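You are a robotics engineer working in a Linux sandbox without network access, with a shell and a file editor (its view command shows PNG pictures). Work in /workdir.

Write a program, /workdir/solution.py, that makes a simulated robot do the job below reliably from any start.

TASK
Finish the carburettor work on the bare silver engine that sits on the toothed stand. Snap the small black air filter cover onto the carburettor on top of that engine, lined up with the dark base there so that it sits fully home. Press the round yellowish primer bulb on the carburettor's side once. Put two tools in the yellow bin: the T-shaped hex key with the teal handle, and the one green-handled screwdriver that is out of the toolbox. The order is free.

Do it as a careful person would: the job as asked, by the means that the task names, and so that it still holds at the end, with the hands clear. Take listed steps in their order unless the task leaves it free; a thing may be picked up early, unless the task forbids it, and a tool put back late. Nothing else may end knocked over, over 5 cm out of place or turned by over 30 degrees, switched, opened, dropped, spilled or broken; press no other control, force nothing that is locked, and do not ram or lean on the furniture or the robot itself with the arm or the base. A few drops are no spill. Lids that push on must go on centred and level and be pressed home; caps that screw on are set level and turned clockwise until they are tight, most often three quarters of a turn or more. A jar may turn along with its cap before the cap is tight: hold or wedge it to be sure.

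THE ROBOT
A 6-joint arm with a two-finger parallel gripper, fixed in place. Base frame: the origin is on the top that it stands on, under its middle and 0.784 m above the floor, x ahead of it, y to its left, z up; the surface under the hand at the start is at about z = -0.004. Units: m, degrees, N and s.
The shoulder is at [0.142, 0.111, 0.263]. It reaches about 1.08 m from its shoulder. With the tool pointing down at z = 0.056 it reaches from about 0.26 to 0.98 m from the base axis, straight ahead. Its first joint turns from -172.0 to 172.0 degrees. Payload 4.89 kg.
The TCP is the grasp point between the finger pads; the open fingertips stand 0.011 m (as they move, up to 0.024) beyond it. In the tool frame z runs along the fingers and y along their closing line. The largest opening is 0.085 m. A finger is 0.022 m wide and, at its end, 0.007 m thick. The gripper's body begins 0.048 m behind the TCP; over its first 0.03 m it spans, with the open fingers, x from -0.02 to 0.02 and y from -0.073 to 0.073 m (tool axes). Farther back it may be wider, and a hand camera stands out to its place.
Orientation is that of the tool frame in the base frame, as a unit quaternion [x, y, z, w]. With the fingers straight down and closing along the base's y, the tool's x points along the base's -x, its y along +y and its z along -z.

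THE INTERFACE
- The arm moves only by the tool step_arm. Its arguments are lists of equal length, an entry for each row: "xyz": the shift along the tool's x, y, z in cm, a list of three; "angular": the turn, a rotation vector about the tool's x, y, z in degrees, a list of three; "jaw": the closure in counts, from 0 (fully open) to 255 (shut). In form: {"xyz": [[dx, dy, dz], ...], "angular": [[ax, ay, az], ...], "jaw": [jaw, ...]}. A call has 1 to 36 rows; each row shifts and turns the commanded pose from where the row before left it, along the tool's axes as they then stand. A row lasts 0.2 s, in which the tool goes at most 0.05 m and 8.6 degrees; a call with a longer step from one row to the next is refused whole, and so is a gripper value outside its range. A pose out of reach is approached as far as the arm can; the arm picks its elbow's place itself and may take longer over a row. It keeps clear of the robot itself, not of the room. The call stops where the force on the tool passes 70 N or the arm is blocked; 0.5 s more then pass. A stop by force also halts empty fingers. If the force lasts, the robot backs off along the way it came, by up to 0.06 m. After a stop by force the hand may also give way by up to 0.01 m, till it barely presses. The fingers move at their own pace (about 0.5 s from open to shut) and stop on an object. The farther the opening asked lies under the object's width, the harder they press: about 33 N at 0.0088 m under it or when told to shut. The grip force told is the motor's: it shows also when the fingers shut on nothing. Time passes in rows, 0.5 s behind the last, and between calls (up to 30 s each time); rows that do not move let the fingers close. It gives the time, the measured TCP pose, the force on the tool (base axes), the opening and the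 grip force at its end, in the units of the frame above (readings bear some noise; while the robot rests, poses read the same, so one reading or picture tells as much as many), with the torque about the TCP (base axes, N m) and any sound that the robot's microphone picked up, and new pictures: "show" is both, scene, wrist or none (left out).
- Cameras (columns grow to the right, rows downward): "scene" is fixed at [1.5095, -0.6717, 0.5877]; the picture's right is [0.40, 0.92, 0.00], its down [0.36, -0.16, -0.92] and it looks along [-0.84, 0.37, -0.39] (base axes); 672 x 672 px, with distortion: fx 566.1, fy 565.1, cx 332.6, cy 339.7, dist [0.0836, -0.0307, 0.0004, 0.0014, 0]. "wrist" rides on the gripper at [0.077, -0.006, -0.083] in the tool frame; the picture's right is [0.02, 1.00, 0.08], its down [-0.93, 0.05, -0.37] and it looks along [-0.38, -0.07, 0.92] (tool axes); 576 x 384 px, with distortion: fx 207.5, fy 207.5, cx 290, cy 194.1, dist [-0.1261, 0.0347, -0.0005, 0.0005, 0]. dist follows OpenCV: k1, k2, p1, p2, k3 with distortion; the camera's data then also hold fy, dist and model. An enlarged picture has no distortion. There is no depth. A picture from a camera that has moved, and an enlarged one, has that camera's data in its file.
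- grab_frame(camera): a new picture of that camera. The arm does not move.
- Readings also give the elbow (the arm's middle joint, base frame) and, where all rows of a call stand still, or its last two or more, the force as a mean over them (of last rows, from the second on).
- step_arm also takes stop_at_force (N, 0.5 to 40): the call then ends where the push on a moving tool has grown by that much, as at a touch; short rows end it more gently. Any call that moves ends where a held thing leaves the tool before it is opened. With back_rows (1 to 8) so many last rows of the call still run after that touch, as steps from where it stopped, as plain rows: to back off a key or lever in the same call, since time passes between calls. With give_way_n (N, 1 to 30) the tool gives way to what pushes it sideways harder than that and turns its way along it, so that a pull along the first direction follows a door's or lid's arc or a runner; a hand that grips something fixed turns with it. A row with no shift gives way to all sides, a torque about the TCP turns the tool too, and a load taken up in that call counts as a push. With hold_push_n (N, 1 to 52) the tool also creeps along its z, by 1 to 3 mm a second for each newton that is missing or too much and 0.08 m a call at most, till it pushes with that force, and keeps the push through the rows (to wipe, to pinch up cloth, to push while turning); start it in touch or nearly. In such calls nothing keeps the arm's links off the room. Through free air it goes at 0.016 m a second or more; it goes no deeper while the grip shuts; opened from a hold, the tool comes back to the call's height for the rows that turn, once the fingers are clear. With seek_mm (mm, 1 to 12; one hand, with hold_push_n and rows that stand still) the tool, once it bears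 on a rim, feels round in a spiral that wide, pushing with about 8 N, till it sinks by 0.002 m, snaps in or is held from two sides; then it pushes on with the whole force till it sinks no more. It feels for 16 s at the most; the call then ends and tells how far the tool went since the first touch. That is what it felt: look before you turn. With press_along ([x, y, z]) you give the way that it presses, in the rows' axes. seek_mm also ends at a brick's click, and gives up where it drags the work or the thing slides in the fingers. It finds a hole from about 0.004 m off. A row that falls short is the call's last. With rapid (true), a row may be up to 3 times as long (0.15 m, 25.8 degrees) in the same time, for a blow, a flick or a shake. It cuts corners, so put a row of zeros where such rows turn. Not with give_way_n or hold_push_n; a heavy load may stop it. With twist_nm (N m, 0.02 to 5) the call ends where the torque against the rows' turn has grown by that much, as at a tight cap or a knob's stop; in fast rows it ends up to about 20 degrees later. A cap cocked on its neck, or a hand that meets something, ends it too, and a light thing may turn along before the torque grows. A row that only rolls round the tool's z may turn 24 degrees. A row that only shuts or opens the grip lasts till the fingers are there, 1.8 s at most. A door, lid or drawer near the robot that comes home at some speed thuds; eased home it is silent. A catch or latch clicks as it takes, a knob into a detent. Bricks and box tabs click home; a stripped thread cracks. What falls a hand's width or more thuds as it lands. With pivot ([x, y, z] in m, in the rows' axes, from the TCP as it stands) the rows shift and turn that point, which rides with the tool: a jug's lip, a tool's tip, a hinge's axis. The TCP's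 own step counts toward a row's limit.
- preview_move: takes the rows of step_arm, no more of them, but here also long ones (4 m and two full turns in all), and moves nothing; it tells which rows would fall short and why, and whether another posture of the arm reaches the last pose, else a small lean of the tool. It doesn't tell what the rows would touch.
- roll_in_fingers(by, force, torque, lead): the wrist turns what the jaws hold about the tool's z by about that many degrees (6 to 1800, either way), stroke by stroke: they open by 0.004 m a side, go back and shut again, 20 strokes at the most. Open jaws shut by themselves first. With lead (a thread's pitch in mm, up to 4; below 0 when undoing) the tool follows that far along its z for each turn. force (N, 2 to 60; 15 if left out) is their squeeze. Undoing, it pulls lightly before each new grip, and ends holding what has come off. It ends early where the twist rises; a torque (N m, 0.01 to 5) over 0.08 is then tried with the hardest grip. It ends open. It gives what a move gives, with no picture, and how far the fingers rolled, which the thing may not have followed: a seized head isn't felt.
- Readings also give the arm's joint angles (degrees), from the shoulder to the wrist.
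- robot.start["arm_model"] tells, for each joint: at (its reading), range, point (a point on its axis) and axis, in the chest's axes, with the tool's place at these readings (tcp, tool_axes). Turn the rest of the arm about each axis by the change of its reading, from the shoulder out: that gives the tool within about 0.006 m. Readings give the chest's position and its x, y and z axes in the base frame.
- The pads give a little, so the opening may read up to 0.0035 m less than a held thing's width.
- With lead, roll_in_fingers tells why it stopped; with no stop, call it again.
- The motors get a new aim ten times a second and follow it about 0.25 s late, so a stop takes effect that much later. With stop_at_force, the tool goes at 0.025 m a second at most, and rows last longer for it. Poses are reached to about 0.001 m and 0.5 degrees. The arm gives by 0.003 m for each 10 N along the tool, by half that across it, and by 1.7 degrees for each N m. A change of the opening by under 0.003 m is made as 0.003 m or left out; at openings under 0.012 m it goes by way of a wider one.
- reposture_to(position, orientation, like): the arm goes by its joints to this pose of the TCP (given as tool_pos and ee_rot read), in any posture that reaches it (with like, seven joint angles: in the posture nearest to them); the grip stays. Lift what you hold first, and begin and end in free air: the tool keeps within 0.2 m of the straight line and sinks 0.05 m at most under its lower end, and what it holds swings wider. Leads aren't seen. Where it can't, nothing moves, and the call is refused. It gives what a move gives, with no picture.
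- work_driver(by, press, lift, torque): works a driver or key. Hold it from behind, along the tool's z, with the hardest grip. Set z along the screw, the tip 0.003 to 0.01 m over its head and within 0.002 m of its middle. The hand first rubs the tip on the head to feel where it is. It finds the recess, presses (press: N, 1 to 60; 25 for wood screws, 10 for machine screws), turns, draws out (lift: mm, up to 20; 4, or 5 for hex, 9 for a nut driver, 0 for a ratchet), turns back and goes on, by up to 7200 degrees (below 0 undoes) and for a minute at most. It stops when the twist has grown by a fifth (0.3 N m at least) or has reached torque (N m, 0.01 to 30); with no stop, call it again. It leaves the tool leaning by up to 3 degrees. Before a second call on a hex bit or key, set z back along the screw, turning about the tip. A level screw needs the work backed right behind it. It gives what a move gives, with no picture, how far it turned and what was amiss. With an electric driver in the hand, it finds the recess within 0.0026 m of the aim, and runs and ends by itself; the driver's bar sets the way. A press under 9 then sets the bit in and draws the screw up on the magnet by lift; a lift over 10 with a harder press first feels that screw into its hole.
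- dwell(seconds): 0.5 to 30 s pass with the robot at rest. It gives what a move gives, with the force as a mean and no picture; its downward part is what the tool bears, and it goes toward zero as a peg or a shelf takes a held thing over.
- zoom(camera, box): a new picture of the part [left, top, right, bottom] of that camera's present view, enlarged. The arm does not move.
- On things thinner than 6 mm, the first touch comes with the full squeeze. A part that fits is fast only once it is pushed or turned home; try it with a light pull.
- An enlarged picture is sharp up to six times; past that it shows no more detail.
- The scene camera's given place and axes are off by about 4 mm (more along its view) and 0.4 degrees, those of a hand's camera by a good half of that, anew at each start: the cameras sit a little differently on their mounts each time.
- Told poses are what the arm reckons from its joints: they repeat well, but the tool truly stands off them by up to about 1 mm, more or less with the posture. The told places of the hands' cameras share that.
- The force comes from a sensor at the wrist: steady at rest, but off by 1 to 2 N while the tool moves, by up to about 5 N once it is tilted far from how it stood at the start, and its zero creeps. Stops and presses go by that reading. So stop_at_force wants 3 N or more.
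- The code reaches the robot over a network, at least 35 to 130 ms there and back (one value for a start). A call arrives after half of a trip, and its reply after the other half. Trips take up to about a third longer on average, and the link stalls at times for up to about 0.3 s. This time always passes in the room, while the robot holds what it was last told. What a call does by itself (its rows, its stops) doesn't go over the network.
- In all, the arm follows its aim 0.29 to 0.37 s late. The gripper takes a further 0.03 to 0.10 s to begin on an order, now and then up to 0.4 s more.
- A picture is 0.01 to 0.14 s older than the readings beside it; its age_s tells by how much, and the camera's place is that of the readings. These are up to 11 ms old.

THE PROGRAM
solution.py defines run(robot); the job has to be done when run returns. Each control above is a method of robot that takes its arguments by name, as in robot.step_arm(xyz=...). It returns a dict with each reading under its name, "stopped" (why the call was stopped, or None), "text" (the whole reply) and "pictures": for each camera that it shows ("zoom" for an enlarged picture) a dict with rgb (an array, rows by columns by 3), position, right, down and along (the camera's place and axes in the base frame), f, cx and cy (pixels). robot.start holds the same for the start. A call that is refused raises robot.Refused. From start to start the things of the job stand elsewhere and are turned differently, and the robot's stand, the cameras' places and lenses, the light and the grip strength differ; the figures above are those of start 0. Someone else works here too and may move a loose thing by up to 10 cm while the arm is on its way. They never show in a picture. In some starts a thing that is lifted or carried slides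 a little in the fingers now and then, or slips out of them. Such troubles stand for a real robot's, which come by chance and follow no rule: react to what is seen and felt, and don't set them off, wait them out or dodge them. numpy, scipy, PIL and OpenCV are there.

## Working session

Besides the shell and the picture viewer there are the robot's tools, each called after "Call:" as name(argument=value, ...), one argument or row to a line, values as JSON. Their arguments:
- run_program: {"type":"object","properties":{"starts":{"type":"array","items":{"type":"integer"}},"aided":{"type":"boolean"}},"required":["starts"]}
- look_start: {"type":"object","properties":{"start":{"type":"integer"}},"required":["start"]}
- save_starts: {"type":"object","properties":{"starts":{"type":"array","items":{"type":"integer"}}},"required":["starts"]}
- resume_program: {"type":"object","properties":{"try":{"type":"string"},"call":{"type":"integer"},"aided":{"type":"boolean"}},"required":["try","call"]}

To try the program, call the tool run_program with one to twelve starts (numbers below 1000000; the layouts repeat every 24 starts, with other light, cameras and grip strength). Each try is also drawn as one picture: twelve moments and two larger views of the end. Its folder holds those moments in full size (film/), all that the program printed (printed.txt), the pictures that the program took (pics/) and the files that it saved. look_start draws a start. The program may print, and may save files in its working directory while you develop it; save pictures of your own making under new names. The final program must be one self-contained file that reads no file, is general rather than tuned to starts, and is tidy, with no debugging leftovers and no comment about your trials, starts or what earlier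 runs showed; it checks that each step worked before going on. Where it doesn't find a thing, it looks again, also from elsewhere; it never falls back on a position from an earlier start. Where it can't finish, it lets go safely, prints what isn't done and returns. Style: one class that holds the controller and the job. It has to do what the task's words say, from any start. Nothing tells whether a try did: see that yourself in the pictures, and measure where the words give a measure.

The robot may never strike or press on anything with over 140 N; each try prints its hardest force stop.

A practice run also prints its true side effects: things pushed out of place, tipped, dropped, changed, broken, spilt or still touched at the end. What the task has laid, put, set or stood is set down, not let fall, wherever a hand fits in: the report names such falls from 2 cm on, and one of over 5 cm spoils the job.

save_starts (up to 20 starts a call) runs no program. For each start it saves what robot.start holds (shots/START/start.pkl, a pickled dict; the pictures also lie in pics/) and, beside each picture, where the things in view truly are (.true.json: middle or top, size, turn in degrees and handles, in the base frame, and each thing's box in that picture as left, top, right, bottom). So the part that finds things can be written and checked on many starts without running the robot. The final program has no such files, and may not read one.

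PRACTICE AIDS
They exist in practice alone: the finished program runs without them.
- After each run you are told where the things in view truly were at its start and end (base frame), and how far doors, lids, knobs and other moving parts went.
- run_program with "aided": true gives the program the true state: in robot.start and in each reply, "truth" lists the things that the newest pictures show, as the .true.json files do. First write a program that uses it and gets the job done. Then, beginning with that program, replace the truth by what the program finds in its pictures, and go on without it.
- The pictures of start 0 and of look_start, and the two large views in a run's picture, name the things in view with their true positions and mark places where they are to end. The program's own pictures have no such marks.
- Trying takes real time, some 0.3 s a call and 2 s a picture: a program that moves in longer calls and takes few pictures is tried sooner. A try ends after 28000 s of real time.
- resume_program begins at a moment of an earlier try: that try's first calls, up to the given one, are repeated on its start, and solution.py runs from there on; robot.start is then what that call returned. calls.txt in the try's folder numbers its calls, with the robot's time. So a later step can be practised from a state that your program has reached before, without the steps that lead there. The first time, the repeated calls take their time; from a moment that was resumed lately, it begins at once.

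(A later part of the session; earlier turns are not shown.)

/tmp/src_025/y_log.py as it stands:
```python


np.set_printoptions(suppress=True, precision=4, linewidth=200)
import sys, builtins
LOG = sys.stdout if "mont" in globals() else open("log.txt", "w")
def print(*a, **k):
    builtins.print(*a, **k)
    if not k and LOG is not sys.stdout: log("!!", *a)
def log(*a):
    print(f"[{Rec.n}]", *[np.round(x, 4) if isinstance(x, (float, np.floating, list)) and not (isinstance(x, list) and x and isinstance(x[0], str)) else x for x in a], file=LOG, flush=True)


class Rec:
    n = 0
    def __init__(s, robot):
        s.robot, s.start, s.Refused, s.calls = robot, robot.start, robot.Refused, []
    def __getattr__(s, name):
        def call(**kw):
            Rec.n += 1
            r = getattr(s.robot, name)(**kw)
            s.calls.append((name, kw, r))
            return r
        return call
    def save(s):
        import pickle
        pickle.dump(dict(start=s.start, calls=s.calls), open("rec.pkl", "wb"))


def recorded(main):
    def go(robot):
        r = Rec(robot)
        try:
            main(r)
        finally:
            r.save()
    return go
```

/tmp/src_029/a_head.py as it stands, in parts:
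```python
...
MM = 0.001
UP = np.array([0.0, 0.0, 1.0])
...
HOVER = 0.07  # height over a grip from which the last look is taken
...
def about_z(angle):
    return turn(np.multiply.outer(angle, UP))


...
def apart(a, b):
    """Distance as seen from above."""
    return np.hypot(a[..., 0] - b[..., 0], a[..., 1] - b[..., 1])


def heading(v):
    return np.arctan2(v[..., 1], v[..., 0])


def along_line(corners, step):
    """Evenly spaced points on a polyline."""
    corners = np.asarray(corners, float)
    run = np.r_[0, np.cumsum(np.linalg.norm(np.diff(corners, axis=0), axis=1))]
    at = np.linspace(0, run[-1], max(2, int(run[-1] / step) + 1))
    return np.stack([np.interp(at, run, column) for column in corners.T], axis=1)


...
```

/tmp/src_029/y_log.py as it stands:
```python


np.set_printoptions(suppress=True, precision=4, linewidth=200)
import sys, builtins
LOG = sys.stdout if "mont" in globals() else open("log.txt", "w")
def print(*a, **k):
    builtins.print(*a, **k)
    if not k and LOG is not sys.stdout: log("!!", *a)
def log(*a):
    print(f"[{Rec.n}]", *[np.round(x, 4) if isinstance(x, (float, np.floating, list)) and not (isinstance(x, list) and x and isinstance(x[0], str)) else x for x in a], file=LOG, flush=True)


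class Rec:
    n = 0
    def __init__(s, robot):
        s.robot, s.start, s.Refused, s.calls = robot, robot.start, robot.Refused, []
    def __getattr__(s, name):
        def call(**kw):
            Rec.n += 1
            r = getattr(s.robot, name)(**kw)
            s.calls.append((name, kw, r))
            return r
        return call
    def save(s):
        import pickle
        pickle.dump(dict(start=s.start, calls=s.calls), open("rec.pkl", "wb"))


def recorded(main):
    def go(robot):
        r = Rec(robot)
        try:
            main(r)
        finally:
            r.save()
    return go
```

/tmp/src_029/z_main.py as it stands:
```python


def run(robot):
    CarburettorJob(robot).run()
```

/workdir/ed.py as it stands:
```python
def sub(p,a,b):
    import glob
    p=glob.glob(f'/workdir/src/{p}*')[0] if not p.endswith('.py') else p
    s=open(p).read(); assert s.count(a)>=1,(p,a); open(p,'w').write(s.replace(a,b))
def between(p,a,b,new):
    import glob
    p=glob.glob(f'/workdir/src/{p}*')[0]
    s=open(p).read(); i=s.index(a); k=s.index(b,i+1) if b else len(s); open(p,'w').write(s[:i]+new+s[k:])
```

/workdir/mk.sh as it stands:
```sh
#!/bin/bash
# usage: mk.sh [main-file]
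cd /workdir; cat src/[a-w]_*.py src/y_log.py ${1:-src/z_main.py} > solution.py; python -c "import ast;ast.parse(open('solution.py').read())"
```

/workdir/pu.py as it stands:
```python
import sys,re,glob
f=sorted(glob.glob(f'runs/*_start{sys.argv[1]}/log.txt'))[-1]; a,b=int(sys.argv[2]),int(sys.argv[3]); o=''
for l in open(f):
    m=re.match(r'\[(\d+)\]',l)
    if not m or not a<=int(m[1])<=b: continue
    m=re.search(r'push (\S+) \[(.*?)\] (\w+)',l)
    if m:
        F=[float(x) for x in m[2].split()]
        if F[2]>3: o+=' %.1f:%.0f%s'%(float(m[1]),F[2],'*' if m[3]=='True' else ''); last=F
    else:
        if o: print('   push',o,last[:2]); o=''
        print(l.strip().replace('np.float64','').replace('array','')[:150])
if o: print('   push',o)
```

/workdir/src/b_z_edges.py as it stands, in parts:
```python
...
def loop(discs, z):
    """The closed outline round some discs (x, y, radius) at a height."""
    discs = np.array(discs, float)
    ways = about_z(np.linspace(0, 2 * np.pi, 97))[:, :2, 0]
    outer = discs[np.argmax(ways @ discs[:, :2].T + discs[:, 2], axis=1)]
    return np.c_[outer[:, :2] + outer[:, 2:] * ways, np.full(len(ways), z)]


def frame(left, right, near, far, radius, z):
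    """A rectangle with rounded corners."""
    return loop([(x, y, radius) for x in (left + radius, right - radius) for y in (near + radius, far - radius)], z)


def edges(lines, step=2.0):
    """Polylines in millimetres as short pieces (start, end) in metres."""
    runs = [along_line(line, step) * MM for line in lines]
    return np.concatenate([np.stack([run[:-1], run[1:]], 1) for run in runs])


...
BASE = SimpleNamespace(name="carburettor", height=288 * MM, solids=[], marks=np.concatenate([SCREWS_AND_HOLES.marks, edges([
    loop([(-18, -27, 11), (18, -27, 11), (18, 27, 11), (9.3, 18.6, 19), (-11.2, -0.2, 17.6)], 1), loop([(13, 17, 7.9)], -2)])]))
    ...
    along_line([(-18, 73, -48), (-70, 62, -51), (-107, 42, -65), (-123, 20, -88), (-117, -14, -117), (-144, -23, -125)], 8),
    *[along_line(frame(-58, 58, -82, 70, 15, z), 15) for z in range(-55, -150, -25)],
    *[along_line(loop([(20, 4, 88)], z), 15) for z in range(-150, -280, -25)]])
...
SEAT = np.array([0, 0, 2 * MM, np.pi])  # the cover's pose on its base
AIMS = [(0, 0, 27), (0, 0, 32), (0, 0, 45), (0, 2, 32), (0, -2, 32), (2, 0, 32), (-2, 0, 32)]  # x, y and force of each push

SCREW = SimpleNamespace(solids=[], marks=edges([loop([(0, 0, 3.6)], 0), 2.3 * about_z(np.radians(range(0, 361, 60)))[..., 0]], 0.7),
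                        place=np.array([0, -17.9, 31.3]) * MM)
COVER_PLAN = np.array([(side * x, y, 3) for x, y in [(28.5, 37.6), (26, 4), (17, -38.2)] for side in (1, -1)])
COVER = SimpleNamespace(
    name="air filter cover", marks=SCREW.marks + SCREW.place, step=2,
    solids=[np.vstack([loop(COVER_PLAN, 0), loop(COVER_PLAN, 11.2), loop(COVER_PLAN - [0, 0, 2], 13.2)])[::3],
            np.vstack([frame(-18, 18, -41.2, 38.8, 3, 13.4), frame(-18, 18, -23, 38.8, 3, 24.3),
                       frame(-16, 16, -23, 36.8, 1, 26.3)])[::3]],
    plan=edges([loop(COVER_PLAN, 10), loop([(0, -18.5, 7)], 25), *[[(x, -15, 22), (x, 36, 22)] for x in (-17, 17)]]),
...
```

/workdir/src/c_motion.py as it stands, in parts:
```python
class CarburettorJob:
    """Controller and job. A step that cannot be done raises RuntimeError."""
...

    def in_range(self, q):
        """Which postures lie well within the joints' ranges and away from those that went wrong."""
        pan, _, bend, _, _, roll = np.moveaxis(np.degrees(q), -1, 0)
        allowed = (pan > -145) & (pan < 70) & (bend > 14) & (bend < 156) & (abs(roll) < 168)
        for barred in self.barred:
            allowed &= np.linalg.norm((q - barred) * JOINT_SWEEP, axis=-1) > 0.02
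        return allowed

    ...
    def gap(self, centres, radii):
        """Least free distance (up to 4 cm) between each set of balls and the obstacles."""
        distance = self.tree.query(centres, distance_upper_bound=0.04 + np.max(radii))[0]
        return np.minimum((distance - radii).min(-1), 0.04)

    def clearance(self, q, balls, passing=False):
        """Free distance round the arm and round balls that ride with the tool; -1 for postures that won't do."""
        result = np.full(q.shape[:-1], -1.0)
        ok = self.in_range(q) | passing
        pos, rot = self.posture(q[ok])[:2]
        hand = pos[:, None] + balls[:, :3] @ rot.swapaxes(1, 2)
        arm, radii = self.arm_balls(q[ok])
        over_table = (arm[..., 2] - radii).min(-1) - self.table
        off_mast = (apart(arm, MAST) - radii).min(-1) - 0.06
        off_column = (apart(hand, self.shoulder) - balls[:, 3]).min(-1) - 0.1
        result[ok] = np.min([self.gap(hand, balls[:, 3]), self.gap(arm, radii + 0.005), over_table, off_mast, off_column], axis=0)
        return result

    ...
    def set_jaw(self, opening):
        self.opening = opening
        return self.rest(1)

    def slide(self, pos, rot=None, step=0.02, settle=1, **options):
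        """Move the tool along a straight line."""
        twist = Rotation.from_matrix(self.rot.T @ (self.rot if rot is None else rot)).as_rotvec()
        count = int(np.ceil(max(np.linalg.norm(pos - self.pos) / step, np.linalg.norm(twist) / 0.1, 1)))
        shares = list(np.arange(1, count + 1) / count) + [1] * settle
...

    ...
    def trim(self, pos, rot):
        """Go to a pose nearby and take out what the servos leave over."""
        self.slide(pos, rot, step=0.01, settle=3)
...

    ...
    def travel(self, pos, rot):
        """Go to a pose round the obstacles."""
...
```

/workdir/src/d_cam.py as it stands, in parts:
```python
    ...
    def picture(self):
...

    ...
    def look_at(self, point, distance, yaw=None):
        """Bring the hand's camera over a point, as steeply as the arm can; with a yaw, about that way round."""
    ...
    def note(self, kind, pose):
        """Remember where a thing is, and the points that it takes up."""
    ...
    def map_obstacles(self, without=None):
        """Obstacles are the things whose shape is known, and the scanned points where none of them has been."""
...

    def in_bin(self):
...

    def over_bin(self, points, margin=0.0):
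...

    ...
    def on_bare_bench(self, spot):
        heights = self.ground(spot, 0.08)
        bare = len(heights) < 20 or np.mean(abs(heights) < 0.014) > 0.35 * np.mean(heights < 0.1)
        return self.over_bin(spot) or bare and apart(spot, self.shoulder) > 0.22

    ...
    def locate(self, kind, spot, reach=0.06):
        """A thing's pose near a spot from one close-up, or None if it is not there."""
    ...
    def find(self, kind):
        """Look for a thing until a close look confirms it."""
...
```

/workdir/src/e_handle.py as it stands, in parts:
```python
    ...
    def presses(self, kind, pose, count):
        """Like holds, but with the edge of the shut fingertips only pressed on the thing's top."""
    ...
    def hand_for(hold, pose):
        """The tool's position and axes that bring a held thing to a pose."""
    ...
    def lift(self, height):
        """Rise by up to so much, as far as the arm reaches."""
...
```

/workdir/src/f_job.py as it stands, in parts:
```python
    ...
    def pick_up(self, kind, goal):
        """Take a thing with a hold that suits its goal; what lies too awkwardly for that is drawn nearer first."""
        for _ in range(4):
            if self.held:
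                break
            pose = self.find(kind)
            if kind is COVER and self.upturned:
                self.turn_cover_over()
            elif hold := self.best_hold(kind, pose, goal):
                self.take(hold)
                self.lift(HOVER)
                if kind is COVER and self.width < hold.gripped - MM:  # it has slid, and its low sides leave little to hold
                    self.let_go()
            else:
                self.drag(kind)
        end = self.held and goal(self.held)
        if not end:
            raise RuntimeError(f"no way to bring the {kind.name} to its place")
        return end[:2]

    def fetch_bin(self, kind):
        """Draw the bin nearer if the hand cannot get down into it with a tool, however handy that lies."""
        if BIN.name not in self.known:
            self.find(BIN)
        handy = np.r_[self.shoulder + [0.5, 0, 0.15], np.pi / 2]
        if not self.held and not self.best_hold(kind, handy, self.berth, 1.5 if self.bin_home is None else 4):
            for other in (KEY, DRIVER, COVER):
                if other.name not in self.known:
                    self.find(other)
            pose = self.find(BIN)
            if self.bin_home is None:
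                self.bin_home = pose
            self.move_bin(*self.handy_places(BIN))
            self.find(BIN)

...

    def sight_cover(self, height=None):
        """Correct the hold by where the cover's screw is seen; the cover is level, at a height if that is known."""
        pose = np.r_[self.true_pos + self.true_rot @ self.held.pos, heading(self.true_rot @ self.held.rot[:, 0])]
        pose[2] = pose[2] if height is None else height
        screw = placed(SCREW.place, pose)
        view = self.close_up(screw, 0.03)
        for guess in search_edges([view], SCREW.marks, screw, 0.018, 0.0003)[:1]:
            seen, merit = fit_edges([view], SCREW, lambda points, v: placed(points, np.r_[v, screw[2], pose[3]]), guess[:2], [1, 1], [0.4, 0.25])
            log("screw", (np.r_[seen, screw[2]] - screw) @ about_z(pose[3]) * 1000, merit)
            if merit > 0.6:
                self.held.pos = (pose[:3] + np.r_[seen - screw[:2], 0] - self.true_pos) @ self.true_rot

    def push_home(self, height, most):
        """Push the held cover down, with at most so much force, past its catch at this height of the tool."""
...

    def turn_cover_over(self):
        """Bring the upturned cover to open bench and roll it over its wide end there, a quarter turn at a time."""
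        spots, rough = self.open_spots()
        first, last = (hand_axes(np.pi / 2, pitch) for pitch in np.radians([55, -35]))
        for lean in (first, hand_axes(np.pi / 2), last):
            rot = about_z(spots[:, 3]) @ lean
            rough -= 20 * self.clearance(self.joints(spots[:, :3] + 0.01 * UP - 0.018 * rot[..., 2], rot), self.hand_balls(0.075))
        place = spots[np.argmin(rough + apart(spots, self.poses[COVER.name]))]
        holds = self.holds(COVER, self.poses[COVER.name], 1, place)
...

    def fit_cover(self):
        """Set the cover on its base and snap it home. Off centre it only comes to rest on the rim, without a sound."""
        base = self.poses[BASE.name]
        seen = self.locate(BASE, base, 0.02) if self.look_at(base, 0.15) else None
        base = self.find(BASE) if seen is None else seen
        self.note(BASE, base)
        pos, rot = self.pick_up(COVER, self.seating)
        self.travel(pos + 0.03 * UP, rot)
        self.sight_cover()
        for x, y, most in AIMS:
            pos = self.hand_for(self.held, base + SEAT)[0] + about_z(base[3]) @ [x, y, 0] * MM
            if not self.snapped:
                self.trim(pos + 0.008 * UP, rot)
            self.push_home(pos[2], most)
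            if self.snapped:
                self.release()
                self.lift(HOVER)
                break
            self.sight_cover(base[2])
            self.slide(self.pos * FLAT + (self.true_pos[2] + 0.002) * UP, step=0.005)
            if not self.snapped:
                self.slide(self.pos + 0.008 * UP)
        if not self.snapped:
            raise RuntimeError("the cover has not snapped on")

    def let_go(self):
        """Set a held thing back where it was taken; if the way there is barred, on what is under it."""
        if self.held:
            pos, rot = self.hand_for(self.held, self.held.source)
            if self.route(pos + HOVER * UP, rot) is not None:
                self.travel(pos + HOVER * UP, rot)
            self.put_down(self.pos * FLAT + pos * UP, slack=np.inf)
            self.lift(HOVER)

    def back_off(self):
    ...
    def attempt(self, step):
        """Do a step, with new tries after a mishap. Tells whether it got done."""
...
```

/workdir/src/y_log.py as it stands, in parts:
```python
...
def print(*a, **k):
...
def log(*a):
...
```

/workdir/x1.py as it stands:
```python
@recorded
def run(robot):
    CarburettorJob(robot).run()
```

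```bash
cd /workdir && cp -r src /tmp/src_036 && cat > /tmp/e1.py <<'EOF'
from ed import *
between('f_', '    def sight_cover', '    def turn_cover_over', '''    def push_home(self, most, lowest):
        """Push the cover down past its catch, with at most so much force and no farther than a height of the tool."""
        while (self.force - self.free_force)[2] < min(most, 18 if self.snapped else most) and self.true_pos[2] > lowest:
            if self.slide(self.pos - 2.5 * MM * UP, settle=2):
                break
            log("push", (self.true_pos[2] - lowest) * 1000 - 5, self.force - self.free_force, self.snapped)

''')
between('f_', '    def fit_cover', '    def let_go', '''    def view_seat(self):
        """Take a close look at the base, or at the cover if that lies on it. Returns the pose that the cover is to have."""
        base = self.poses[BASE.name]
        self.look_at(base, 0.15 if self.held or not self.cover_on_base() else 0.2)
        if (seen := self.locate(BASE, base, 0.02)) is not None:
            self.note(BASE, seen)
        elif not self.held and (seen := self.locate(COVER, base + SEAT, 0.03)) is not None:
            self.note(COVER, seen)
        else:
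            self.find(BASE)
        return self.poses[BASE.name] + SEAT

    def cover_on_base(self):
        return COVER.name in self.known and self.poses[COVER.name][2] > self.table + BASE.height / 2

    def press_cover(self):
        """Press on the top of the cover with the shut fingertips."""
        pose = self.poses[COVER.name]
        for hold in self.presses(COVER, pose, 1):
            pos, rot = self.hand_for(hold, pose)
            self.map_obstacles()
            self.set_jaw(0)
            self.travel(pos + 0.03 * UP, rot)
            self.slide(pos + 0.005 * UP, step=0.005, settle=2, stop_at_force=6)
            self.push_home(48, pos[2] - 0.012)
            self.lift(HOVER)

    def set_cover(self):
        """Set the cover on its base with as firm a push as the grip bears, and let go of it."""
        pos, rot = self.pick_up(COVER, self.seating)
        if apart(self.pos, pos) > 0.02 or self.rot[:, 0] @ rot[:, 0] < 0.95:
            self.travel(pos + 0.03 * UP, rot)
        self.trim(pos + 0.008 * UP, rot)
        self.push_home(min(27, 0.7 * self.reply["gripper_force"]), pos[2] - 0.005)
        self.release(self.poses[BASE.name][2])
        self.lift(HOVER)

    def fit_cover(self):
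        """Snap the cover on. Off centre it only comes to rest on the base's rim, without a sound, and is gripped anew."""
        pressed = False
        for _ in range(5):
            if self.snapped and not self.held:
                return
            seat = self.view_seat()
            off = self.poses[COVER.name] - seat if self.cover_on_base() and not self.held else np.ones(4)
            log("cover off", off[:3] @ about_z(seat[3]) * 1000, np.degrees(np.sin(off[3])))
            pressed = not pressed and np.hypot(*off[:2]) < 0.003 and np.cos(off[3]) > np.cos(0.06)
            self.press_cover() if pressed else self.set_cover()
        if not self.snapped:
            self.pick_up(COVER, self.seating)
            raise RuntimeError("the cover has not snapped on")

''')
sub('f_', '''                self.lift(HOVER)
                if kind is COVER and self.width < hold.gripped - MM:  # it has slid, and its low sides leave little to hold
''', '''                self.lift(0.008 if kind is COVER and self.cover_on_base() else HOVER)
                if kind is COVER and self.width < hold.gripped - MM:  # it has slid, and its low sides leave little to hold
''')
sub('f_', '1.5 if self.bin_home is None else 4', '1.5 if self.bin_home is None and not self.in_bin() else 4')
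sub('e_', '''        self.release()

    def release(self):
        hold, self.held = self.held, None
        rot = self.true_rot @ hold.rot
        self.note(hold.kind, np.r_[self.true_pos + self.true_rot @ hold.pos, heading(rot[:, 0])])
''', '''        self.release((pos + self.rot @ hold.pos)[2])

    def release(self, height):
        """Open the fingers round a thing that has come to rest at a height."""
        hold, self.held = self.held, None
        pos, rot = self.true_pos + self.true_rot @ hold.pos, self.true_rot @ hold.rot
        self.note(hold.kind, np.r_[pos[:2], height, heading(rot[:, 0])])
''')
sub('e_', '''        self.release()
        self.lift(HOVER)

    def drag''', '''        self.release(hold.source[2])
        self.lift(HOVER)

    def drag''')
sub('b_z', 'AIMS = [(0, 0, 27), (0, 0, 32), (0, 0, 45), (0, 2, 32), (0, -2, 32), (2, 0, 32), (-2, 0, 32)]  # x, y and force of each push\n', '')
between('b_z', 'SCREW = SimpleNamespace', 'COVER_PLAN =', '')
sub('b_z', 'name="air filter cover", marks=SCREW.marks + SCREW.place, step=2,', '''name="air filter cover", step=2,
    marks=edges([loop([(0, -17.9, 3.6)], 31.3), 2.3 * about_z(np.radians(range(0, 361, 60)))[..., 0] + (0, -17.9, 31.3)], 0.7),''')
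sub('b_z', '*[along_line(frame(-58, 58, -82, 70, 15, z), 15) for z in range(-55, -150, -25)],', '''along_line([(21, 70, -99), (21, 115, -99)], 8),
    *[along_line(frame(-62, 66, -86, 74, 4, z), 15) for z in range(-55, -150, -25)],''')
sub('c_', 'self.gap(arm, radii + 0.005)', 'self.gap(arm, radii + 0.009)')
sub('d_', 'return self.over_bin(spot) or bare and', 'return self.over_bin(spot) or spot[2] > self.table + 0.1 or bare and')
sub('c_', '''    def in_range(self, q):
        """Which postures lie well within the joints' ranges and away from those that went wrong."""
        pan, _, bend, _, _, roll = np.moveaxis(np.degrees(q), -1, 0)
        allowed = (pan > -145) & (pan < 70) & (bend > 14) & (bend < 156) & (abs(roll) < 168)
''', '''    def in_range(self, q):
        """Which postures lie well within the joints' ranges and away from those that went wrong."""
        pan, _, bend, _, _, roll = np.moveaxis(np.degrees(q), -1, 0)
        spare = np.min([pan + 145, 70 - pan, bend - 14, 156 - bend, 168 - abs(roll)], axis=0)
        allowed = spare > (-3 if self.held else 0)  # a hold that was planned at a limit still has to do
''')
EOF
PYTHONPATH=. python /tmp/e1.py && ./mk.sh x1.py && grep -n "release(" src/*.py
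```

```text
src/e_handle.py:99:        self.release((pos + self.rot @ hold.pos)[2])
src/e_handle.py:101:    def release(self, height):
src/e_handle.py:188:        self.release(hold.source[2])
src/f_job.py:199:        self.release(self.poses[BASE.name][2])
```

```bash
cd /workdir && cat > /tmp/e2.py <<'EOF'
from ed import *
between('f_', '    def view_seat', '    def press_cover', '''    def cover_on_base(self):
        return not self.held and COVER.name in self.known and self.poses[COVER.name][2] > self.table + 0.1

    def view_seat(self):
        """Take a close look at the base, or at the cover if that lies on it."""
        base, covered = self.poses[BASE.name], self.cover_on_base()
        self.look_at(base, 0.2 if covered else 0.15)
        if not covered and (seen := self.locate(BASE, base, 0.02)) is not None:
            self.note(BASE, seen)
        elif not self.held and (seen := self.locate(COVER, base + SEAT, 0.03)) is not None:
            self.note(COVER, seen)
        else:
            self.find(COVER if covered else BASE)

''')
between('f_', '    def fit_cover', '    def let_go', '''    def fit_cover(self):
        """Snap the cover on. Off centre it only comes to rest on the base's rim, without a sound, and is gripped anew."""
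        pressed = False
        for _ in range(5):
            if self.snapped:
                return
            self.view_seat()
            off = self.poses[COVER.name] - self.poses[BASE.name] - SEAT if self.cover_on_base() else np.ones(4)
            log("cover off", off[:3] @ about_z(self.poses[BASE.name][3] + np.pi) * 1000, np.degrees(np.sin(off[3])))
            pressed = not pressed and np.hypot(*off[:2]) < 0.003 and np.cos(off[3]) > np.cos(0.06)
            if pressed:
                self.press_cover()
            else:
                self.set_cover()
        if not self.snapped:
            self.pick_up(COVER, self.seating)
            raise RuntimeError("the cover has not snapped on")

''')
sub('f_', '''                self.lift(0.008 if kind is COVER and self.cover_on_base() else HOVER)
                if kind is COVER and self.width < hold.gripped - MM:  # it has slid, and its low sides leave little to hold
                    self.let_go()
''', '''                on_bench = pose[2] < self.table + 0.1
                self.lift(HOVER if on_bench else 0.008)
                if kind is COVER and on_bench and self.width < hold.gripped - MM:
                    self.let_go()  # it has slid, and its low sides leave little to hold
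''')
sub('e_', '''        self.release((pos + self.rot @ hold.pos)[2])
''', '''        resting = pos if self.true_pos[2] < pos[2] + 0.012 else self.true_pos
        self.release((resting + self.rot @ hold.pos)[2])
''')
EOF
PYTHONPATH=. python /tmp/e2.py
cat > x2.py <<'EOF'
@recorded
def run(robot):
    j = CarburettorJob(robot)
    rng = np.random.default_rng(int(abs(robot.start["pictures"]["scene"]["position"][0]) * 1e6))
    pick, push, n = j.pick_up, j.push_home, [0, 0]
    def pick_up(kind, goal):
        pos, rot = pick(kind, goal); n[0] += 1
        off = rng.uniform(4, 11) * MM * about_z(rng.uniform(0, 7))[:, 0] * (n[0] == 1)
        log("forced", off)
        return pos + off, about_z(rng.uniform(-0.1, 0.1) * (n[0] == 1)) @ rot
    def push_home(most, lowest):
        n[1] += 1
        push(4 if n[1] == 2 else most, lowest)
    j.pick_up, j.push_home = pick_up, push_home
    j.attempt(j.get_bearings); print(j.attempt(j.fit_cover)); j.back_off()
    j.picture()
EOF
./mk.sh x2.py
```

```text
(no output)
```

Call:
run_program(
  starts=[54,63,44,49,12,23],
  aided=true,
)

```text
start 54: the program ran to its end; ended at 270 s after 175 calls; force stops 0; side effects: none; picture: runs/037_start54/film.png
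truly, at the start (base frame, m): carburettor middle [0.437, -0.268, 0.26], turned 50.0 degrees; primer bulb middle [0.453, -0.229, 0.257], slid to -0.0 (shut 0.0, open 0.006); four millimetre tee hex key middle [0.814, 0.095, 0.0], turned -120.0 degrees; parts bin middle [0.835, -0.581, 0.057], turned -142.0 degrees; short green screwdriver middle [0.487, -0.48, -0.001], turned 89.0 degrees; throttle lever middle [0.421, -0.231, 0.257], turned to -0.0 degrees (shut 0.0, open 60.0); right carburettor screw middle [0.429, -0.24, 0.257], turned 50.0 degrees; ignition lead middle [0.588, 0.132, 0.122]; spark plug boot middle [0.623, 0.158, 0.144], turned 105.0 degrees; left carburettor screw middle [0.437, -0.268, 0.257], turned 50.0 degrees; intake block middle [0.433, -0.253, 0.232], turned 50.0 degrees; choke lever middle [0.463, -0.295, 0.269], turned to 0.0 degrees (shut 0.0, open 40.0); spare engine spark plug middle [0.624, 0.165, 0.123], turned 105.0 degrees; spark plug middle [0.384, -0.203, 0.181], turned 50.0 degrees; second engine cover middle [0.595, 0.219, 0.099], turned 105.0 degrees; starter cup middle [0.456, -0.284, 0.193], turned to 0.0 degrees (shut 0.0, open 360.0)
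truly, at the end (base frame, m): carburettor middle [0.437, -0.269, 0.26], turned 50.0 degrees; primer bulb middle [0.454, -0.23, 0.257], slid to -0.0 (shut 0.0, open 0.006); four millimetre tee hex key middle [0.814, 0.095, 0.0], turned -120.0 degrees; parts bin middle [0.835, -0.581, 0.057], turned -142.0 degrees; short green screwdriver middle [0.487, -0.48, -0.001], turned 89.0 degrees; air filter cover middle [0.438, -0.275, 0.294], turned -131.0 degrees; choke lever middle [0.463, -0.295, 0.269], turned to 0.0 degrees (shut 0.0, open 40.0); right carburettor screw middle [0.429, -0.24, 0.257], turned 50.0 degrees; throttle lever middle [0.421, -0.231, 0.257], turned to -0.0 degrees (shut 0.0, open 60.0); intake block middle [0.433, -0.254, 0.232], turned 50.0 degrees; starter cup middle [0.456, -0.284, 0.193], turned to -0.0 degrees (shut 0.0, open 360.0); bare engine middle [0.442, -0.275, 0.196], turned 50.0 degrees; stop switch wire middle [0.354, -0.325, 0.203]; spark plug middle [0.384, -0.203, 0.181], turned 50.0 degrees; sprocket engine stand middle [0.443, -0.26, 0.061], turned 85.0 degrees
truly, parts that move: primer bulb slides from 0 (shut) to 6 (open) mm: -0 at the start, -0 to -0 on the way, -0 at the end; throttle lever turns from 0 (shut) to 60 (open) degrees: -0 at the start, -0 to -0 on the way, -0 at the end; choke lever turns from 0 (shut) to 40 (open) degrees: 0 at the start, 0 to 0 on the way, 0 at the end; starter cup turns from 0 (shut) to 360 (open) degrees: 0 at the start, 0 to 0 on the way, -0 at the end
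Trying again: the air filter cover slipped out of the fingers.
Trying again: the air filter cover slipped out of the fingers.
True

start 63: the program ran to its end; ended at 201 s after 122 calls; force stops 0; side effects: none; picture: runs/037_start63/film.png
truly, at the start (base frame, m): carburettor middle [0.883, -0.198, 0.268], turned -74.0 degrees; primer bulb middle [0.907, -0.233, 0.265], slid to -0.0 (shut 0.0, open 0.006); four millimetre tee hex key middle [0.812, -0.657, 0.008], turned 77.0 degrees; parts bin middle [0.395, -0.303, 0.061], turned -128.0 degrees; short green screwdriver middle [0.673, -0.484, 0.007], turned 142.0 degrees
truly, at the end (base frame, m): carburettor middle [0.883, -0.198, 0.268], turned -74.0 degrees; primer bulb middle [0.906, -0.234, 0.265], slid to -0.0 (shut 0.0, open 0.006); four millimetre tee hex key middle [0.812, -0.657, 0.008], turned 77.0 degrees; parts bin middle [0.395, -0.303, 0.061], turned -128.0 degrees; short green screwdriver middle [0.673, -0.484, 0.007], turned 142.0 degrees; air filter cover middle [0.877, -0.195, 0.303], turned 105.0 degrees; choke lever middle [0.846, -0.206, 0.278], turned to 0.0 degrees (shut 0.0, open 40.0); right carburettor screw middle [0.912, -0.208, 0.265], turned -74.0 degrees; throttle lever middle [0.923, -0.205, 0.265], turned to -0.0 degrees (shut 0.0, open 60.0); intake block middle [0.898, -0.203, 0.24], turned -74.0 degrees; starter cup middle [0.86, -0.205, 0.201], turned to -0.0 degrees (shut 0.0, open 360.0); bare engine middle [0.875, -0.199, 0.204], turned -74.0 degrees; stop switch wire middle [0.883, -0.098, 0.211]; spark plug middle [0.967, -0.19, 0.189], turned -74.0 degrees; sprocket engine stand middle [0.887, -0.207, 0.069], turned -39.0 degrees
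truly, parts that move: primer bulb slides from 0 (shut) to 6 (open) mm: -0 at the start, -0 to -0 on the way, -0 at the end; choke lever turns from 0 (shut) to 40 (open) degrees: 0 at the start, 0 to 0 on the way, 0 at the end; starter cup turns from 0 (shut) to 360 (open) degrees: 0 at the start, 0 to 0 on the way, -0 at the end; throttle lever turns from 0 (shut) to 60 (open) degrees: -0 at the start, -0 to -0 on the way, -0 at the end; teal pliers handle turns from 0 (shut) to 32 (open) degrees: -0 at the start, -0 to -0 on the way, -0 at the end; red pliers handle turns from 0 (shut) to 32 (open) degrees: 0 at the start, 0 to 0 on the way, 0 at the end
True

start 44: the program ran to its end; ended at 315 s after 197 calls; force stops 0; side effects: none; picture: runs/037_start44/film.png
truly, at the start (base frame, m): carburettor middle [0.851, -0.231, 0.269], turned -75.0 degrees; primer bulb middle [0.874, -0.267, 0.266], slid to -0.0 (shut 0.0, open 0.006); four millimetre tee hex key middle [0.717, -0.617, 0.009], turned -44.0 degrees; parts bin middle [0.467, -0.394, 0.061], turned -68.0 degrees; short green screwdriver middle [0.71, -0.3, 0.008], turned -58.0 degrees; choke lever middle [0.814, -0.238, 0.278], turned to 0.0 degrees (shut 0.0, open 40.0); left carburettor screw middle [0.851, -0.231, 0.266], turned -75.0 degrees; right carburettor screw middle [0.879, -0.241, 0.266], turned -75.0 degrees; starter cup middle [0.827, -0.238, 0.202], turned to 0.0 degrees (shut 0.0, open 360.0); intake block middle [0.865, -0.236, 0.241], turned -75.0 degrees; stop switch wire middle [0.851, -0.131, 0.212]; throttle lever middle [0.891, -0.239, 0.266], turned to -0.0 degrees (shut 0.0, open 60.0); bare engine middle [0.842, -0.231, 0.205], turned -75.0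 degrees; spark plug middle [0.935, -0.224, 0.19], turned -75.0 degrees; sprocket engine stand middle [0.854, -0.24, 0.07], turned -40.0 degrees
truly, at the end (base frame, m): carburettor middle [0.851, -0.231, 0.269], turned -74.0 degrees; primer bulb middle [0.874, -0.267, 0.266], slid to -0.0 (shut 0.0, open 0.006); four millimetre tee hex key middle [0.717, -0.617, 0.009], turned -44.0 degrees; parts bin middle [0.467, -0.394, 0.061], turned -68.0 degrees; short green screwdriver middle [0.71, -0.3, 0.008], turned -58.0 degrees; choke lever middle [0.814, -0.238, 0.278], turned to 0.0 degrees (shut 0.0, open 40.0); air filter cover middle [0.844, -0.24, 0.3], turned 108.0 degrees; starter cup middle [0.827, -0.238, 0.202], turned to -0.0 degrees (shut 0.0, open 360.0); intake block middle [0.865, -0.236, 0.241], turned -74.0 degrees; throttle lever middle [0.891, -0.239, 0.266], turned to -0.0 degrees (shut 0.0, open 60.0); bare engine middle [0.842, -0.231, 0.205], turned -75.0 degrees; oily cotton rag middle [0.763, -0.438, 0.014]; sprocket engine stand middle [0.854, -0.24, 0.07], turned -40.0 degrees; spark plug middle [0.935, -0.224, 0.19], turned -75.0 degrees; stop switch wire middle [0.851, -0.131, 0.212]
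truly, parts that move: primer bulb slides from 0 (shut) to 6 (open) mm: -0 at the start, -0 to -0 on the way, -0 at the end; choke lever turns from 0 (shut) to 40 (open) degrees: 0 at the start, 0 to 0 on the way, 0 at the end; starter cup turns from 0 (shut) to 360 (open) degrees: 0 at the start, 0 to 0 on the way, -0 at the end; throttle lever turns from 0 (shut) to 60 (open) degrees: -0 at the start, -0 to -0 on the way, -0 at the end; teal pliers handle turns from 0 (shut) to 32 (open) degrees: -0 at the start, -0 to -0 on the way, -0 at the end; red pliers handle turns from 0 (shut) to 32 (open) degrees: 0 at the start, 0 to 0 on the way, 0 at the end
Giving up for now: the air filter cover is nowhere to be seen.
False

start 49: the program ran to its end; ended at 197 s after 131 calls; force stops 0; side effects: none; picture: runs/037_start49/film.png
truly, at the start (base frame, m): carburettor middle [0.466, -0.179, 0.261], turned 61.0 degrees; primer bulb middle [0.475, -0.137, 0.257], slid to -0.0 (shut 0.0, open 0.006); four millimetre tee hex key middle [0.791, 0.133, 0.0], turned -75.0 degrees; parts bin middle [0.781, -0.439, 0.058], turned -133.0 degrees; short green screwdriver middle [0.853, -0.21, -0.001], turned -3.0 degrees; stop switch wire middle [0.396, -0.251, 0.203]; choke lever middle [0.498, -0.199, 0.27], turned to 0.0 degrees (shut 0.0, open 40.0); left carburettor screw middle [0.466, -0.179, 0.257], turned 61.0 degrees; right carburettor screw middle [0.453, -0.152, 0.257], turned 61.0 degrees; throttle lever middle [0.443, -0.145, 0.257], turned to -0.0 degrees (shut 0.0, open 60.0); intake block middle [0.46, -0.165, 0.232], turned 61.0 degrees; starter cup middle [0.488, -0.19, 0.193], turned to 0.0 degrees (shut 0.0, open 360.0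); bare engine middle [0.473, -0.185, 0.196], turned 61.0 degrees; spark plug boot middle [0.176, -0.59, 0.152], turned 38.0 degrees; engine cover middle [0.212, -0.548, 0.094], turned 38.0 degrees; spark plug middle [0.401, -0.126, 0.181], turned 61.0 degrees
truly, at the end (base frame, m): carburettor middle [0.466, -0.178, 0.261], turned 63.0 degrees; primer bulb middle [0.474, -0.136, 0.257], slid to -0.0 (shut 0.0, open 0.006); four millimetre tee hex key middle [0.791, 0.133, 0.0], turned -75.0 degrees; parts bin middle [0.781, -0.439, 0.058], turned -133.0 degrees; short green screwdriver middle [0.853, -0.21, -0.001], turned -3.0 degrees; air filter cover middle [0.468, -0.184, 0.295], turned -118.0 degrees; choke lever middle [0.498, -0.198, 0.27], turned to 0.0 degrees (shut 0.0, open 40.0); throttle lever middle [0.442, -0.145, 0.257], turned to -0.0 degrees (shut 0.0, open 60.0); intake block middle [0.46, -0.165, 0.232], turned 61.0 degrees; starter cup middle [0.488, -0.19, 0.193], turned to -0.0 degrees (shut 0.0, open 360.0); bare engine middle [0.473, -0.185, 0.196], turned 61.0 degrees; stop switch wire middle [0.396, -0.251, 0.203]; spark plug middle [0.401, -0.126, 0.181], turned 61.0 degrees; sprocket engine stand middle [0.47, -0.17, 0.061], turned 96.0 degrees
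truly, parts that move: primer bulb slides from 0 (shut) to 6 (open) mm: -0 at the start, -0 to -0 on the way, -0 at the end; choke lever turns from 0 (shut) to 40 (open) degrees: 0 at the start, 0 to 0 on the way, 0 at the end; throttle lever turns from 0 (shut) to 60 (open) degrees: -0 at the start, -0 to -0 on the way, -0 at the end; starter cup turns from 0 (shut) to 360 (open) degrees: 0 at the start, 0 to 0 on the way, -0 at the end; red pliers handle turns from 0 (shut) to 32 (open) degrees: 0 at the start, 0 to 0 on the way, 0 at the end
True

start 12: the program ran to its end; ended at 280 s after 177 calls; force stops 0; side effects: none; picture: runs/037_start12/film.png
truly, at the start (base frame, m): carburettor middle [0.849, -0.231, 0.261], turned -78.0 degrees; primer bulb middle [0.87, -0.268, 0.258], slid to -0.0 (shut 0.0, open 0.006); four millimetre tee hex key middle [0.757, -0.697, 0.0], turned 76.0 degrees; parts bin middle [0.306, -0.284, 0.052], turned 124.0 degrees; short green screwdriver middle [0.696, -0.485, 0.0], turned 132.0 degrees; choke lever middle [0.812, -0.236, 0.27], turned to 0.0 degrees (shut 0.0, open 40.0); starter cup middle [0.825, -0.237, 0.194], turned to 0.0 degrees (shut 0.0, open 360.0); stop switch wire middle [0.855, -0.131, 0.204]
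truly, at the end (base frame, m): carburettor middle [0.849, -0.231, 0.261], turned -79.0 degrees; primer bulb middle [0.869, -0.268, 0.258], slid to -0.0 (shut 0.0, open 0.006); four millimetre tee hex key middle [0.757, -0.697, 0.0], turned 76.0 degrees; parts bin middle [0.306, -0.284, 0.052], turned 124.0 degrees; short green screwdriver middle [0.696, -0.485, 0.0], turned 132.0 degrees; choke lever middle [0.812, -0.235, 0.27], turned to 0.0 degrees (shut 0.0, open 40.0); air filter cover middle [0.85, -0.22, 0.293], turned 101.0 degrees; right carburettor screw middle [0.877, -0.243, 0.258], turned -78.0 degrees; throttle lever middle [0.889, -0.242, 0.258], turned to -0.0 degrees (shut 0.0, open 60.0); intake block middle [0.863, -0.237, 0.233], turned -78.0 degrees; starter cup middle [0.825, -0.237, 0.194], turned to -0.0 degrees (shut 0.0, open 360.0); bare engine middle [0.84, -0.231, 0.197], turned -78.0 degrees; spark plug middle [0.933, -0.229, 0.182], turned -78.0 degrees; sprocket engine stand middle [0.852, -0.241, 0.062], turned -43.0 degrees; oily cotton rag middle [0.749, -0.433, 0.006]; stop switch wire middle [0.855, -0.131, 0.204]
truly, parts that move: primer bulb slides from 0 (shut) to 6 (open) mm: -0 at the start, -0 to -0 on the way, -0 at the end; choke lever turns from 0 (shut) to 40 (open) degrees: 0 at the start, 0 to 0 on the way, 0 at the end; starter cup turns from 0 (shut) to 360 (open) degrees: 0 at the start, 0 to 0 on the way, -0 at the end; throttle lever turns from 0 (shut) to 60 (open) degrees: -0 at the start, -0 to -0 on the way, -0 at the end; red pliers handle turns from 0 (shut) to 32 (open) degrees: 0 at the start, 0 to 0 on the way, 0 at the end
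Giving up for now: the air filter cover is nowhere to be seen.
False

start 23: the program ran to its end; ended at 235 s after 139 calls; force stops 0; side effects: none; picture: runs/037_start23/film.png
truly, at the start (base frame, m): carburettor middle [0.111, -0.767, 0.268], turned 94.0 degrees; primer bulb middle [0.095, -0.728, 0.264], slid to -0.0 (shut 0.0, open 0.006); four millimetre tee hex key middle [0.188, -0.262, 0.007], turned 65.0 degrees; parts bin middle [0.647, -0.835, 0.066], turned 89.0 degrees; short green screwdriver middle [0.379, -0.488, 0.007], turned 89.0 degrees; right carburettor screw middle [0.085, -0.752, 0.265], turned 94.0 degrees; throttle lever middle [0.073, -0.751, 0.264], turned to -0.0 degrees (shut 0.0, open 60.0); choke lever middle [0.148, -0.768, 0.277], turned to 0.0 degrees (shut 0.0, open 40.0); left carburettor screw middle [0.11, -0.767, 0.265], turned 94.0 degrees; intake block middle [0.098, -0.759, 0.239], turned 94.0 degrees; starter cup middle [0.135, -0.765, 0.2], turned to 0.0 degrees (shut 0.0, open 360.0); spark plug boot middle [-0.052, -0.331, 0.152], turned 149.0 degrees; bare engine middle [0.12, -0.768, 0.204], turned 94.0 degrees; ignition lead middle [-0.059, -0.374, 0.129]; spark plug middle [0.027, -0.757, 0.188], turned 94.0 degrees
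truly, at the end (base frame, m): carburettor middle [0.109, -0.768, 0.268], turned 92.0 degrees; primer bulb middle [0.095, -0.728, 0.264], slid to -0.0 (shut 0.0, open 0.006); four millimetre tee hex key middle [0.188, -0.262, 0.007], turned 65.0 degrees; parts bin middle [0.647, -0.835, 0.066], turned 89.0 degrees; short green screwdriver middle [0.379, -0.488, 0.007], turned 89.0 degrees; air filter cover middle [0.114, -0.772, 0.302], turned -85.0 degrees; choke lever middle [0.146, -0.769, 0.277], turned to 0.0 degrees (shut 0.0, open 40.0); throttle lever middle [0.072, -0.751, 0.264], turned to -0.0 degrees (shut 0.0, open 60.0); intake block middle [0.097, -0.759, 0.239], turned 93.0 degrees; starter cup middle [0.135, -0.765, 0.2], turned to -0.0 degrees (shut 0.0, open 360.0); bare engine middle [0.12, -0.768, 0.204], turned 94.0 degrees; stop switch wire middle [0.09, -0.865, 0.21]; spark plug middle [0.027, -0.757, 0.188], turned 94.0 degrees; sprocket engine stand middle [0.109, -0.757, 0.068], turned 129.0 degrees
truly, parts that move: primer bulb slides from 0 (shut) to 6 (open) mm: -0 at the start, -0 to -0 on the way, -0 at the end; throttle lever turns from 0 (shut) to 60 (open) degrees: -0 at the start, -0 to -0 on the way, -0 at the end; choke lever turns from 0 (shut) to 40 (open) degrees: 0 at the start, 0 to 0 on the way, 0 at the end; starter cup turns from 0 (shut) to 360 (open) degrees: 0 at the start, 0 to 0 on the way, -0 at the end
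True
```

```bash
cd /workdir && for s in 54 63 49 23; do echo == $s; python pu.py $s 0 2000 | sed -n '/plan air/,$p' | grep -v "^.*plan" | cut -c1-130; done;  python trk.py 54 40 400 cov | cut -c1-150
```

```text
== 54
[65] air filter cover [ 0.2753 -0.396  -0.0088  1.4952] 0.9453 0.8162
[73] gripped air filter cover 0.0623 [-0.43 -0.25  0.02] 27.9 [-0.0003  0.0003  0.0005]
[74] !! Trying again: the air filter cover slipped out of the fingers.
[79] base [ 0.4373 -0.2747  0.2794  0.8642] 1.5027
[79] cover off [-1409.8266   111.306   1000.    ] 48.2127
[84] air filter cover [ 0.2671 -0.3846 -0.0088  1.2344] 1.2408 1.0997
[87] air filter cover [ 0.2669 -0.3841 -0.0088  1.2311] 1.2561 0.8138
[95] gripped air filter cover 0.0623 [-0.78 -0.03  0.65] 27.9 [0.0007 0.0004 0.0003]
[96] !! Trying again: the air filter cover slipped out of the fingers.
[101] base [ 0.4373 -0.2748  0.2791  0.866 ] 1.5399
[101] cover off [-1409.6246   113.8348  1000.    ] 48.2127
[106] air filter cover [ 0.2589 -0.3668 -0.0088  1.0375] 1.2266 0.4633
[108] air filter cover [ 0.2589 -0.3665 -0.0088  1.0384] 0.9567 1.0176
[116] gripped air filter cover 0.0623 [-0.27 -0.04 -0.4 ] 27.8 [-0.0004 -0.0002  0.0001]
[117] forced [-0.0047  0.0061  0.    ]
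   push  -1.8:7 -2.1:13 -2.1:18 -2.3:24 [-2.49, 2.35]
[135] air filter cover [ 0.4353 -0.2727  0.2811  4.0028] 0.6425 0.6472
[135] air filter cover [ 0.4315 -0.268   0.2811  4.0053] 1.3023 0.808
[135] cover off [-1.4762 -8.7994  0.    ] -0.132
[140] air filter cover [ 0.4313 -0.2687  0.2811  3.9819] 1.0585 0.6352
[142] air filter cover [ 0.4308 -0.2676  0.2811  4.0079] 1.1677 0.8069
[150] gripped air filter cover 0.0616 [ 0.    0.11 -0.48] 27.4 [0.0002 0.     0.001 ]
[151] forced [-0.  0.  0.]
   push  3.7:8 [-0.02, 0.35]
[163] air filter cover [ 0.4377 -0.2746  0.2811  4.0084] 0.9579 1.0331
[163] cover off [-0.4354  0.1337  0.    ] 0.0493
   push  9.3:7 9.1:12 8.9:18 8.4:22 7.8:27* [-1.26, -1.89]
[173] !! True
== 63
[56] air filter cover [ 0.8568  0.006  -0.0003  5.6483] 1.1069 0.9661
[64] gripped air filter cover 0.06 [0.07 1.   3.09] 26.6 [-0.0001 -0.0001  0.0003]
[65] forced [-0.0053 -0.0035  0.    ]
   push  -0.0:5 -0.1:8 -0.2:13 -0.3:17 [-0.37, 0.9]
[82] air filter cover [ 0.875  -0.1972  0.2895  8.1594] 0.5311 0.731
[82] air filter cover [ 0.8684 -0.1987  0.2895  1.8916] 1.3418 0.7313
[82] cover off [-0.7379 10.3589  0.    ] 2.4675
[87] air filter cover [ 0.8682 -0.1986  0.2895  1.8913] 0.9663 0.9175
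[89] air filter cover [ 0.8693 -0.1983  0.2895  1.8929] 1.0129 0.4891
[97] gripped air filter cover 0.0616 [-0.07  0.17  1.97] 26.7 [0.0001 0.0001 0.0003]
[98] forced [-0.  0.  0.]
   push  3.7:3 3.5:8 [0.2, 0.61]
[110] air filter cover [ 0.8774 -0.1949  0.2895  8.1105] 1.118 0.7236
[110] cover off [0.4982 0.7169 0.    ] -1.2173
   push  9.4:7 9.3:10 9.1:15 8.3:17* 8.2:22* [-1.26, 0.6]
[120] !! True
== 49
[63] air filter cover [ 0.3247 -0.3381 -0.0082  1.7031] 1.2516 0.8793
[71] gripped air filter cover 0.06 [ 0.09 -0.39 -0.32] 33.2 [-0.0002  0.0004 -0.0001]
[72] forced [-0.001  -0.0068  0.    ]
   push  0.9:7 0.8:12 0.3:18 0.1:23 [-0.65, 1.21]
[90] air filter cover [ 0.4737 -0.195   0.2821  4.2331] 1.2475 0.6901
[90] cover off [6.1809 9.5638 0.    ] 1.2571
[95] air filter cover [ 0.4736 -0.195   0.2821  4.2362] 0.9957 0.8212
[97] air filter cover [ 0.4737 -0.1956  0.2821  4.2381] 1.1255 0.6333
[105] gripped air filter cover 0.0615 [-0.18  0.08  0.21] 32.9 [0.0007 0.0002 0.    ]
[106] forced [-0. -0.  0.]
   push  3.3:7 [-1.0, -0.34]
[118] air filter cover [ 0.4681 -0.1854  0.2821  4.2177] 1.1175 0.7624
[118] cover off [0.4072 0.0734 0.    ] 0.3766
   push  8.8:4 8.7:7 8.5:14 7.5:17* 7.3:24* [-2.53, -0.43]
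[129] !! True
== 23
[51] shift air filter cover [0.0108 0.0102 0.0487] 0.9425 [ 0.7288 -0.3513 -0.5878] by [-0.1685  0.1414  0.    ] 1.5292
[62] drag from [-0.0006  0.001   0.0007] [2.78 5.27 5.95]
[63] drag to [-0.0016  0.0008  0.0005] [4.3 2.2 5.4]
[70] air filter cover [-0.0823 -0.8512 -0.001   1.9625] 1.3531 1.1124
[72] air filter cover [-0.0821 -0.8499 -0.001   1.9444] 0.9822 0.5312
[80] gripped air filter cover 0.0623 [-0.41 -0.02  0.44] 35.8 [-0.0001 -0.0006  0.0004]
[81] forced [-0.0108  0.0008  0.    ]
   push  -1.4:7 -1.4:12 -1.5:16 -1.6:20 -1.6:25 [0.24, 3.02]
[99] air filter cover [ 0.1184 -0.7715  0.2889  4.8204] 0.4527 0.7145
[99] air filter cover [ 0.1054 -0.77    0.2889  4.8501] 1.2003 0.7145
[99] cover off [ -2.0371 -10.3854   0.    ] 3.7918
[104] air filter cover [ 0.1061 -0.7709  0.2889  4.8274] 1.0317 0.7645
[106] air filter cover [ 0.1062 -0.7699  0.2889  4.8502] 1.0192 0.8396
[114] gripped air filter cover 0.0616 [-0.23  0.32 -0.18] 35.6 [-0.0001  0.0002  0.0008]
[115] forced [-0. -0.  0.]
   push  3.6:6 [0.0, 0.72]
[127] air filter cover [ 0.1146 -0.7733  0.2889  4.7932] 1.0393 0.7808
[127] cover off [ 1.8168 -1.4686  0.    ] 0.5383
   push  9.4:6 9.3:10 9.2:14 9.2:19 8.1:22* [2.1, 0.02]
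[137] !! True
60 cov [0.276, -0.396, 0.004] 86.0 0 [-0.009, 0.018]
81 cov [0.267, -0.384, 0.004] 71.0 0 [-0.009, 0.018]
101 cov [0.259, -0.367, 0.004] 60.0 0 [-0.009, 0.018]
135 cov [0.432, -0.268, 0.293] -130.0 1 [0.279, 0.306]
163 cov [0.437, -0.275, 0.296] -131.0 0 [0.282, 0.309]
175 cov [0.438, -0.275, 0.294] -131.0 0 [0.281, 0.308]
```

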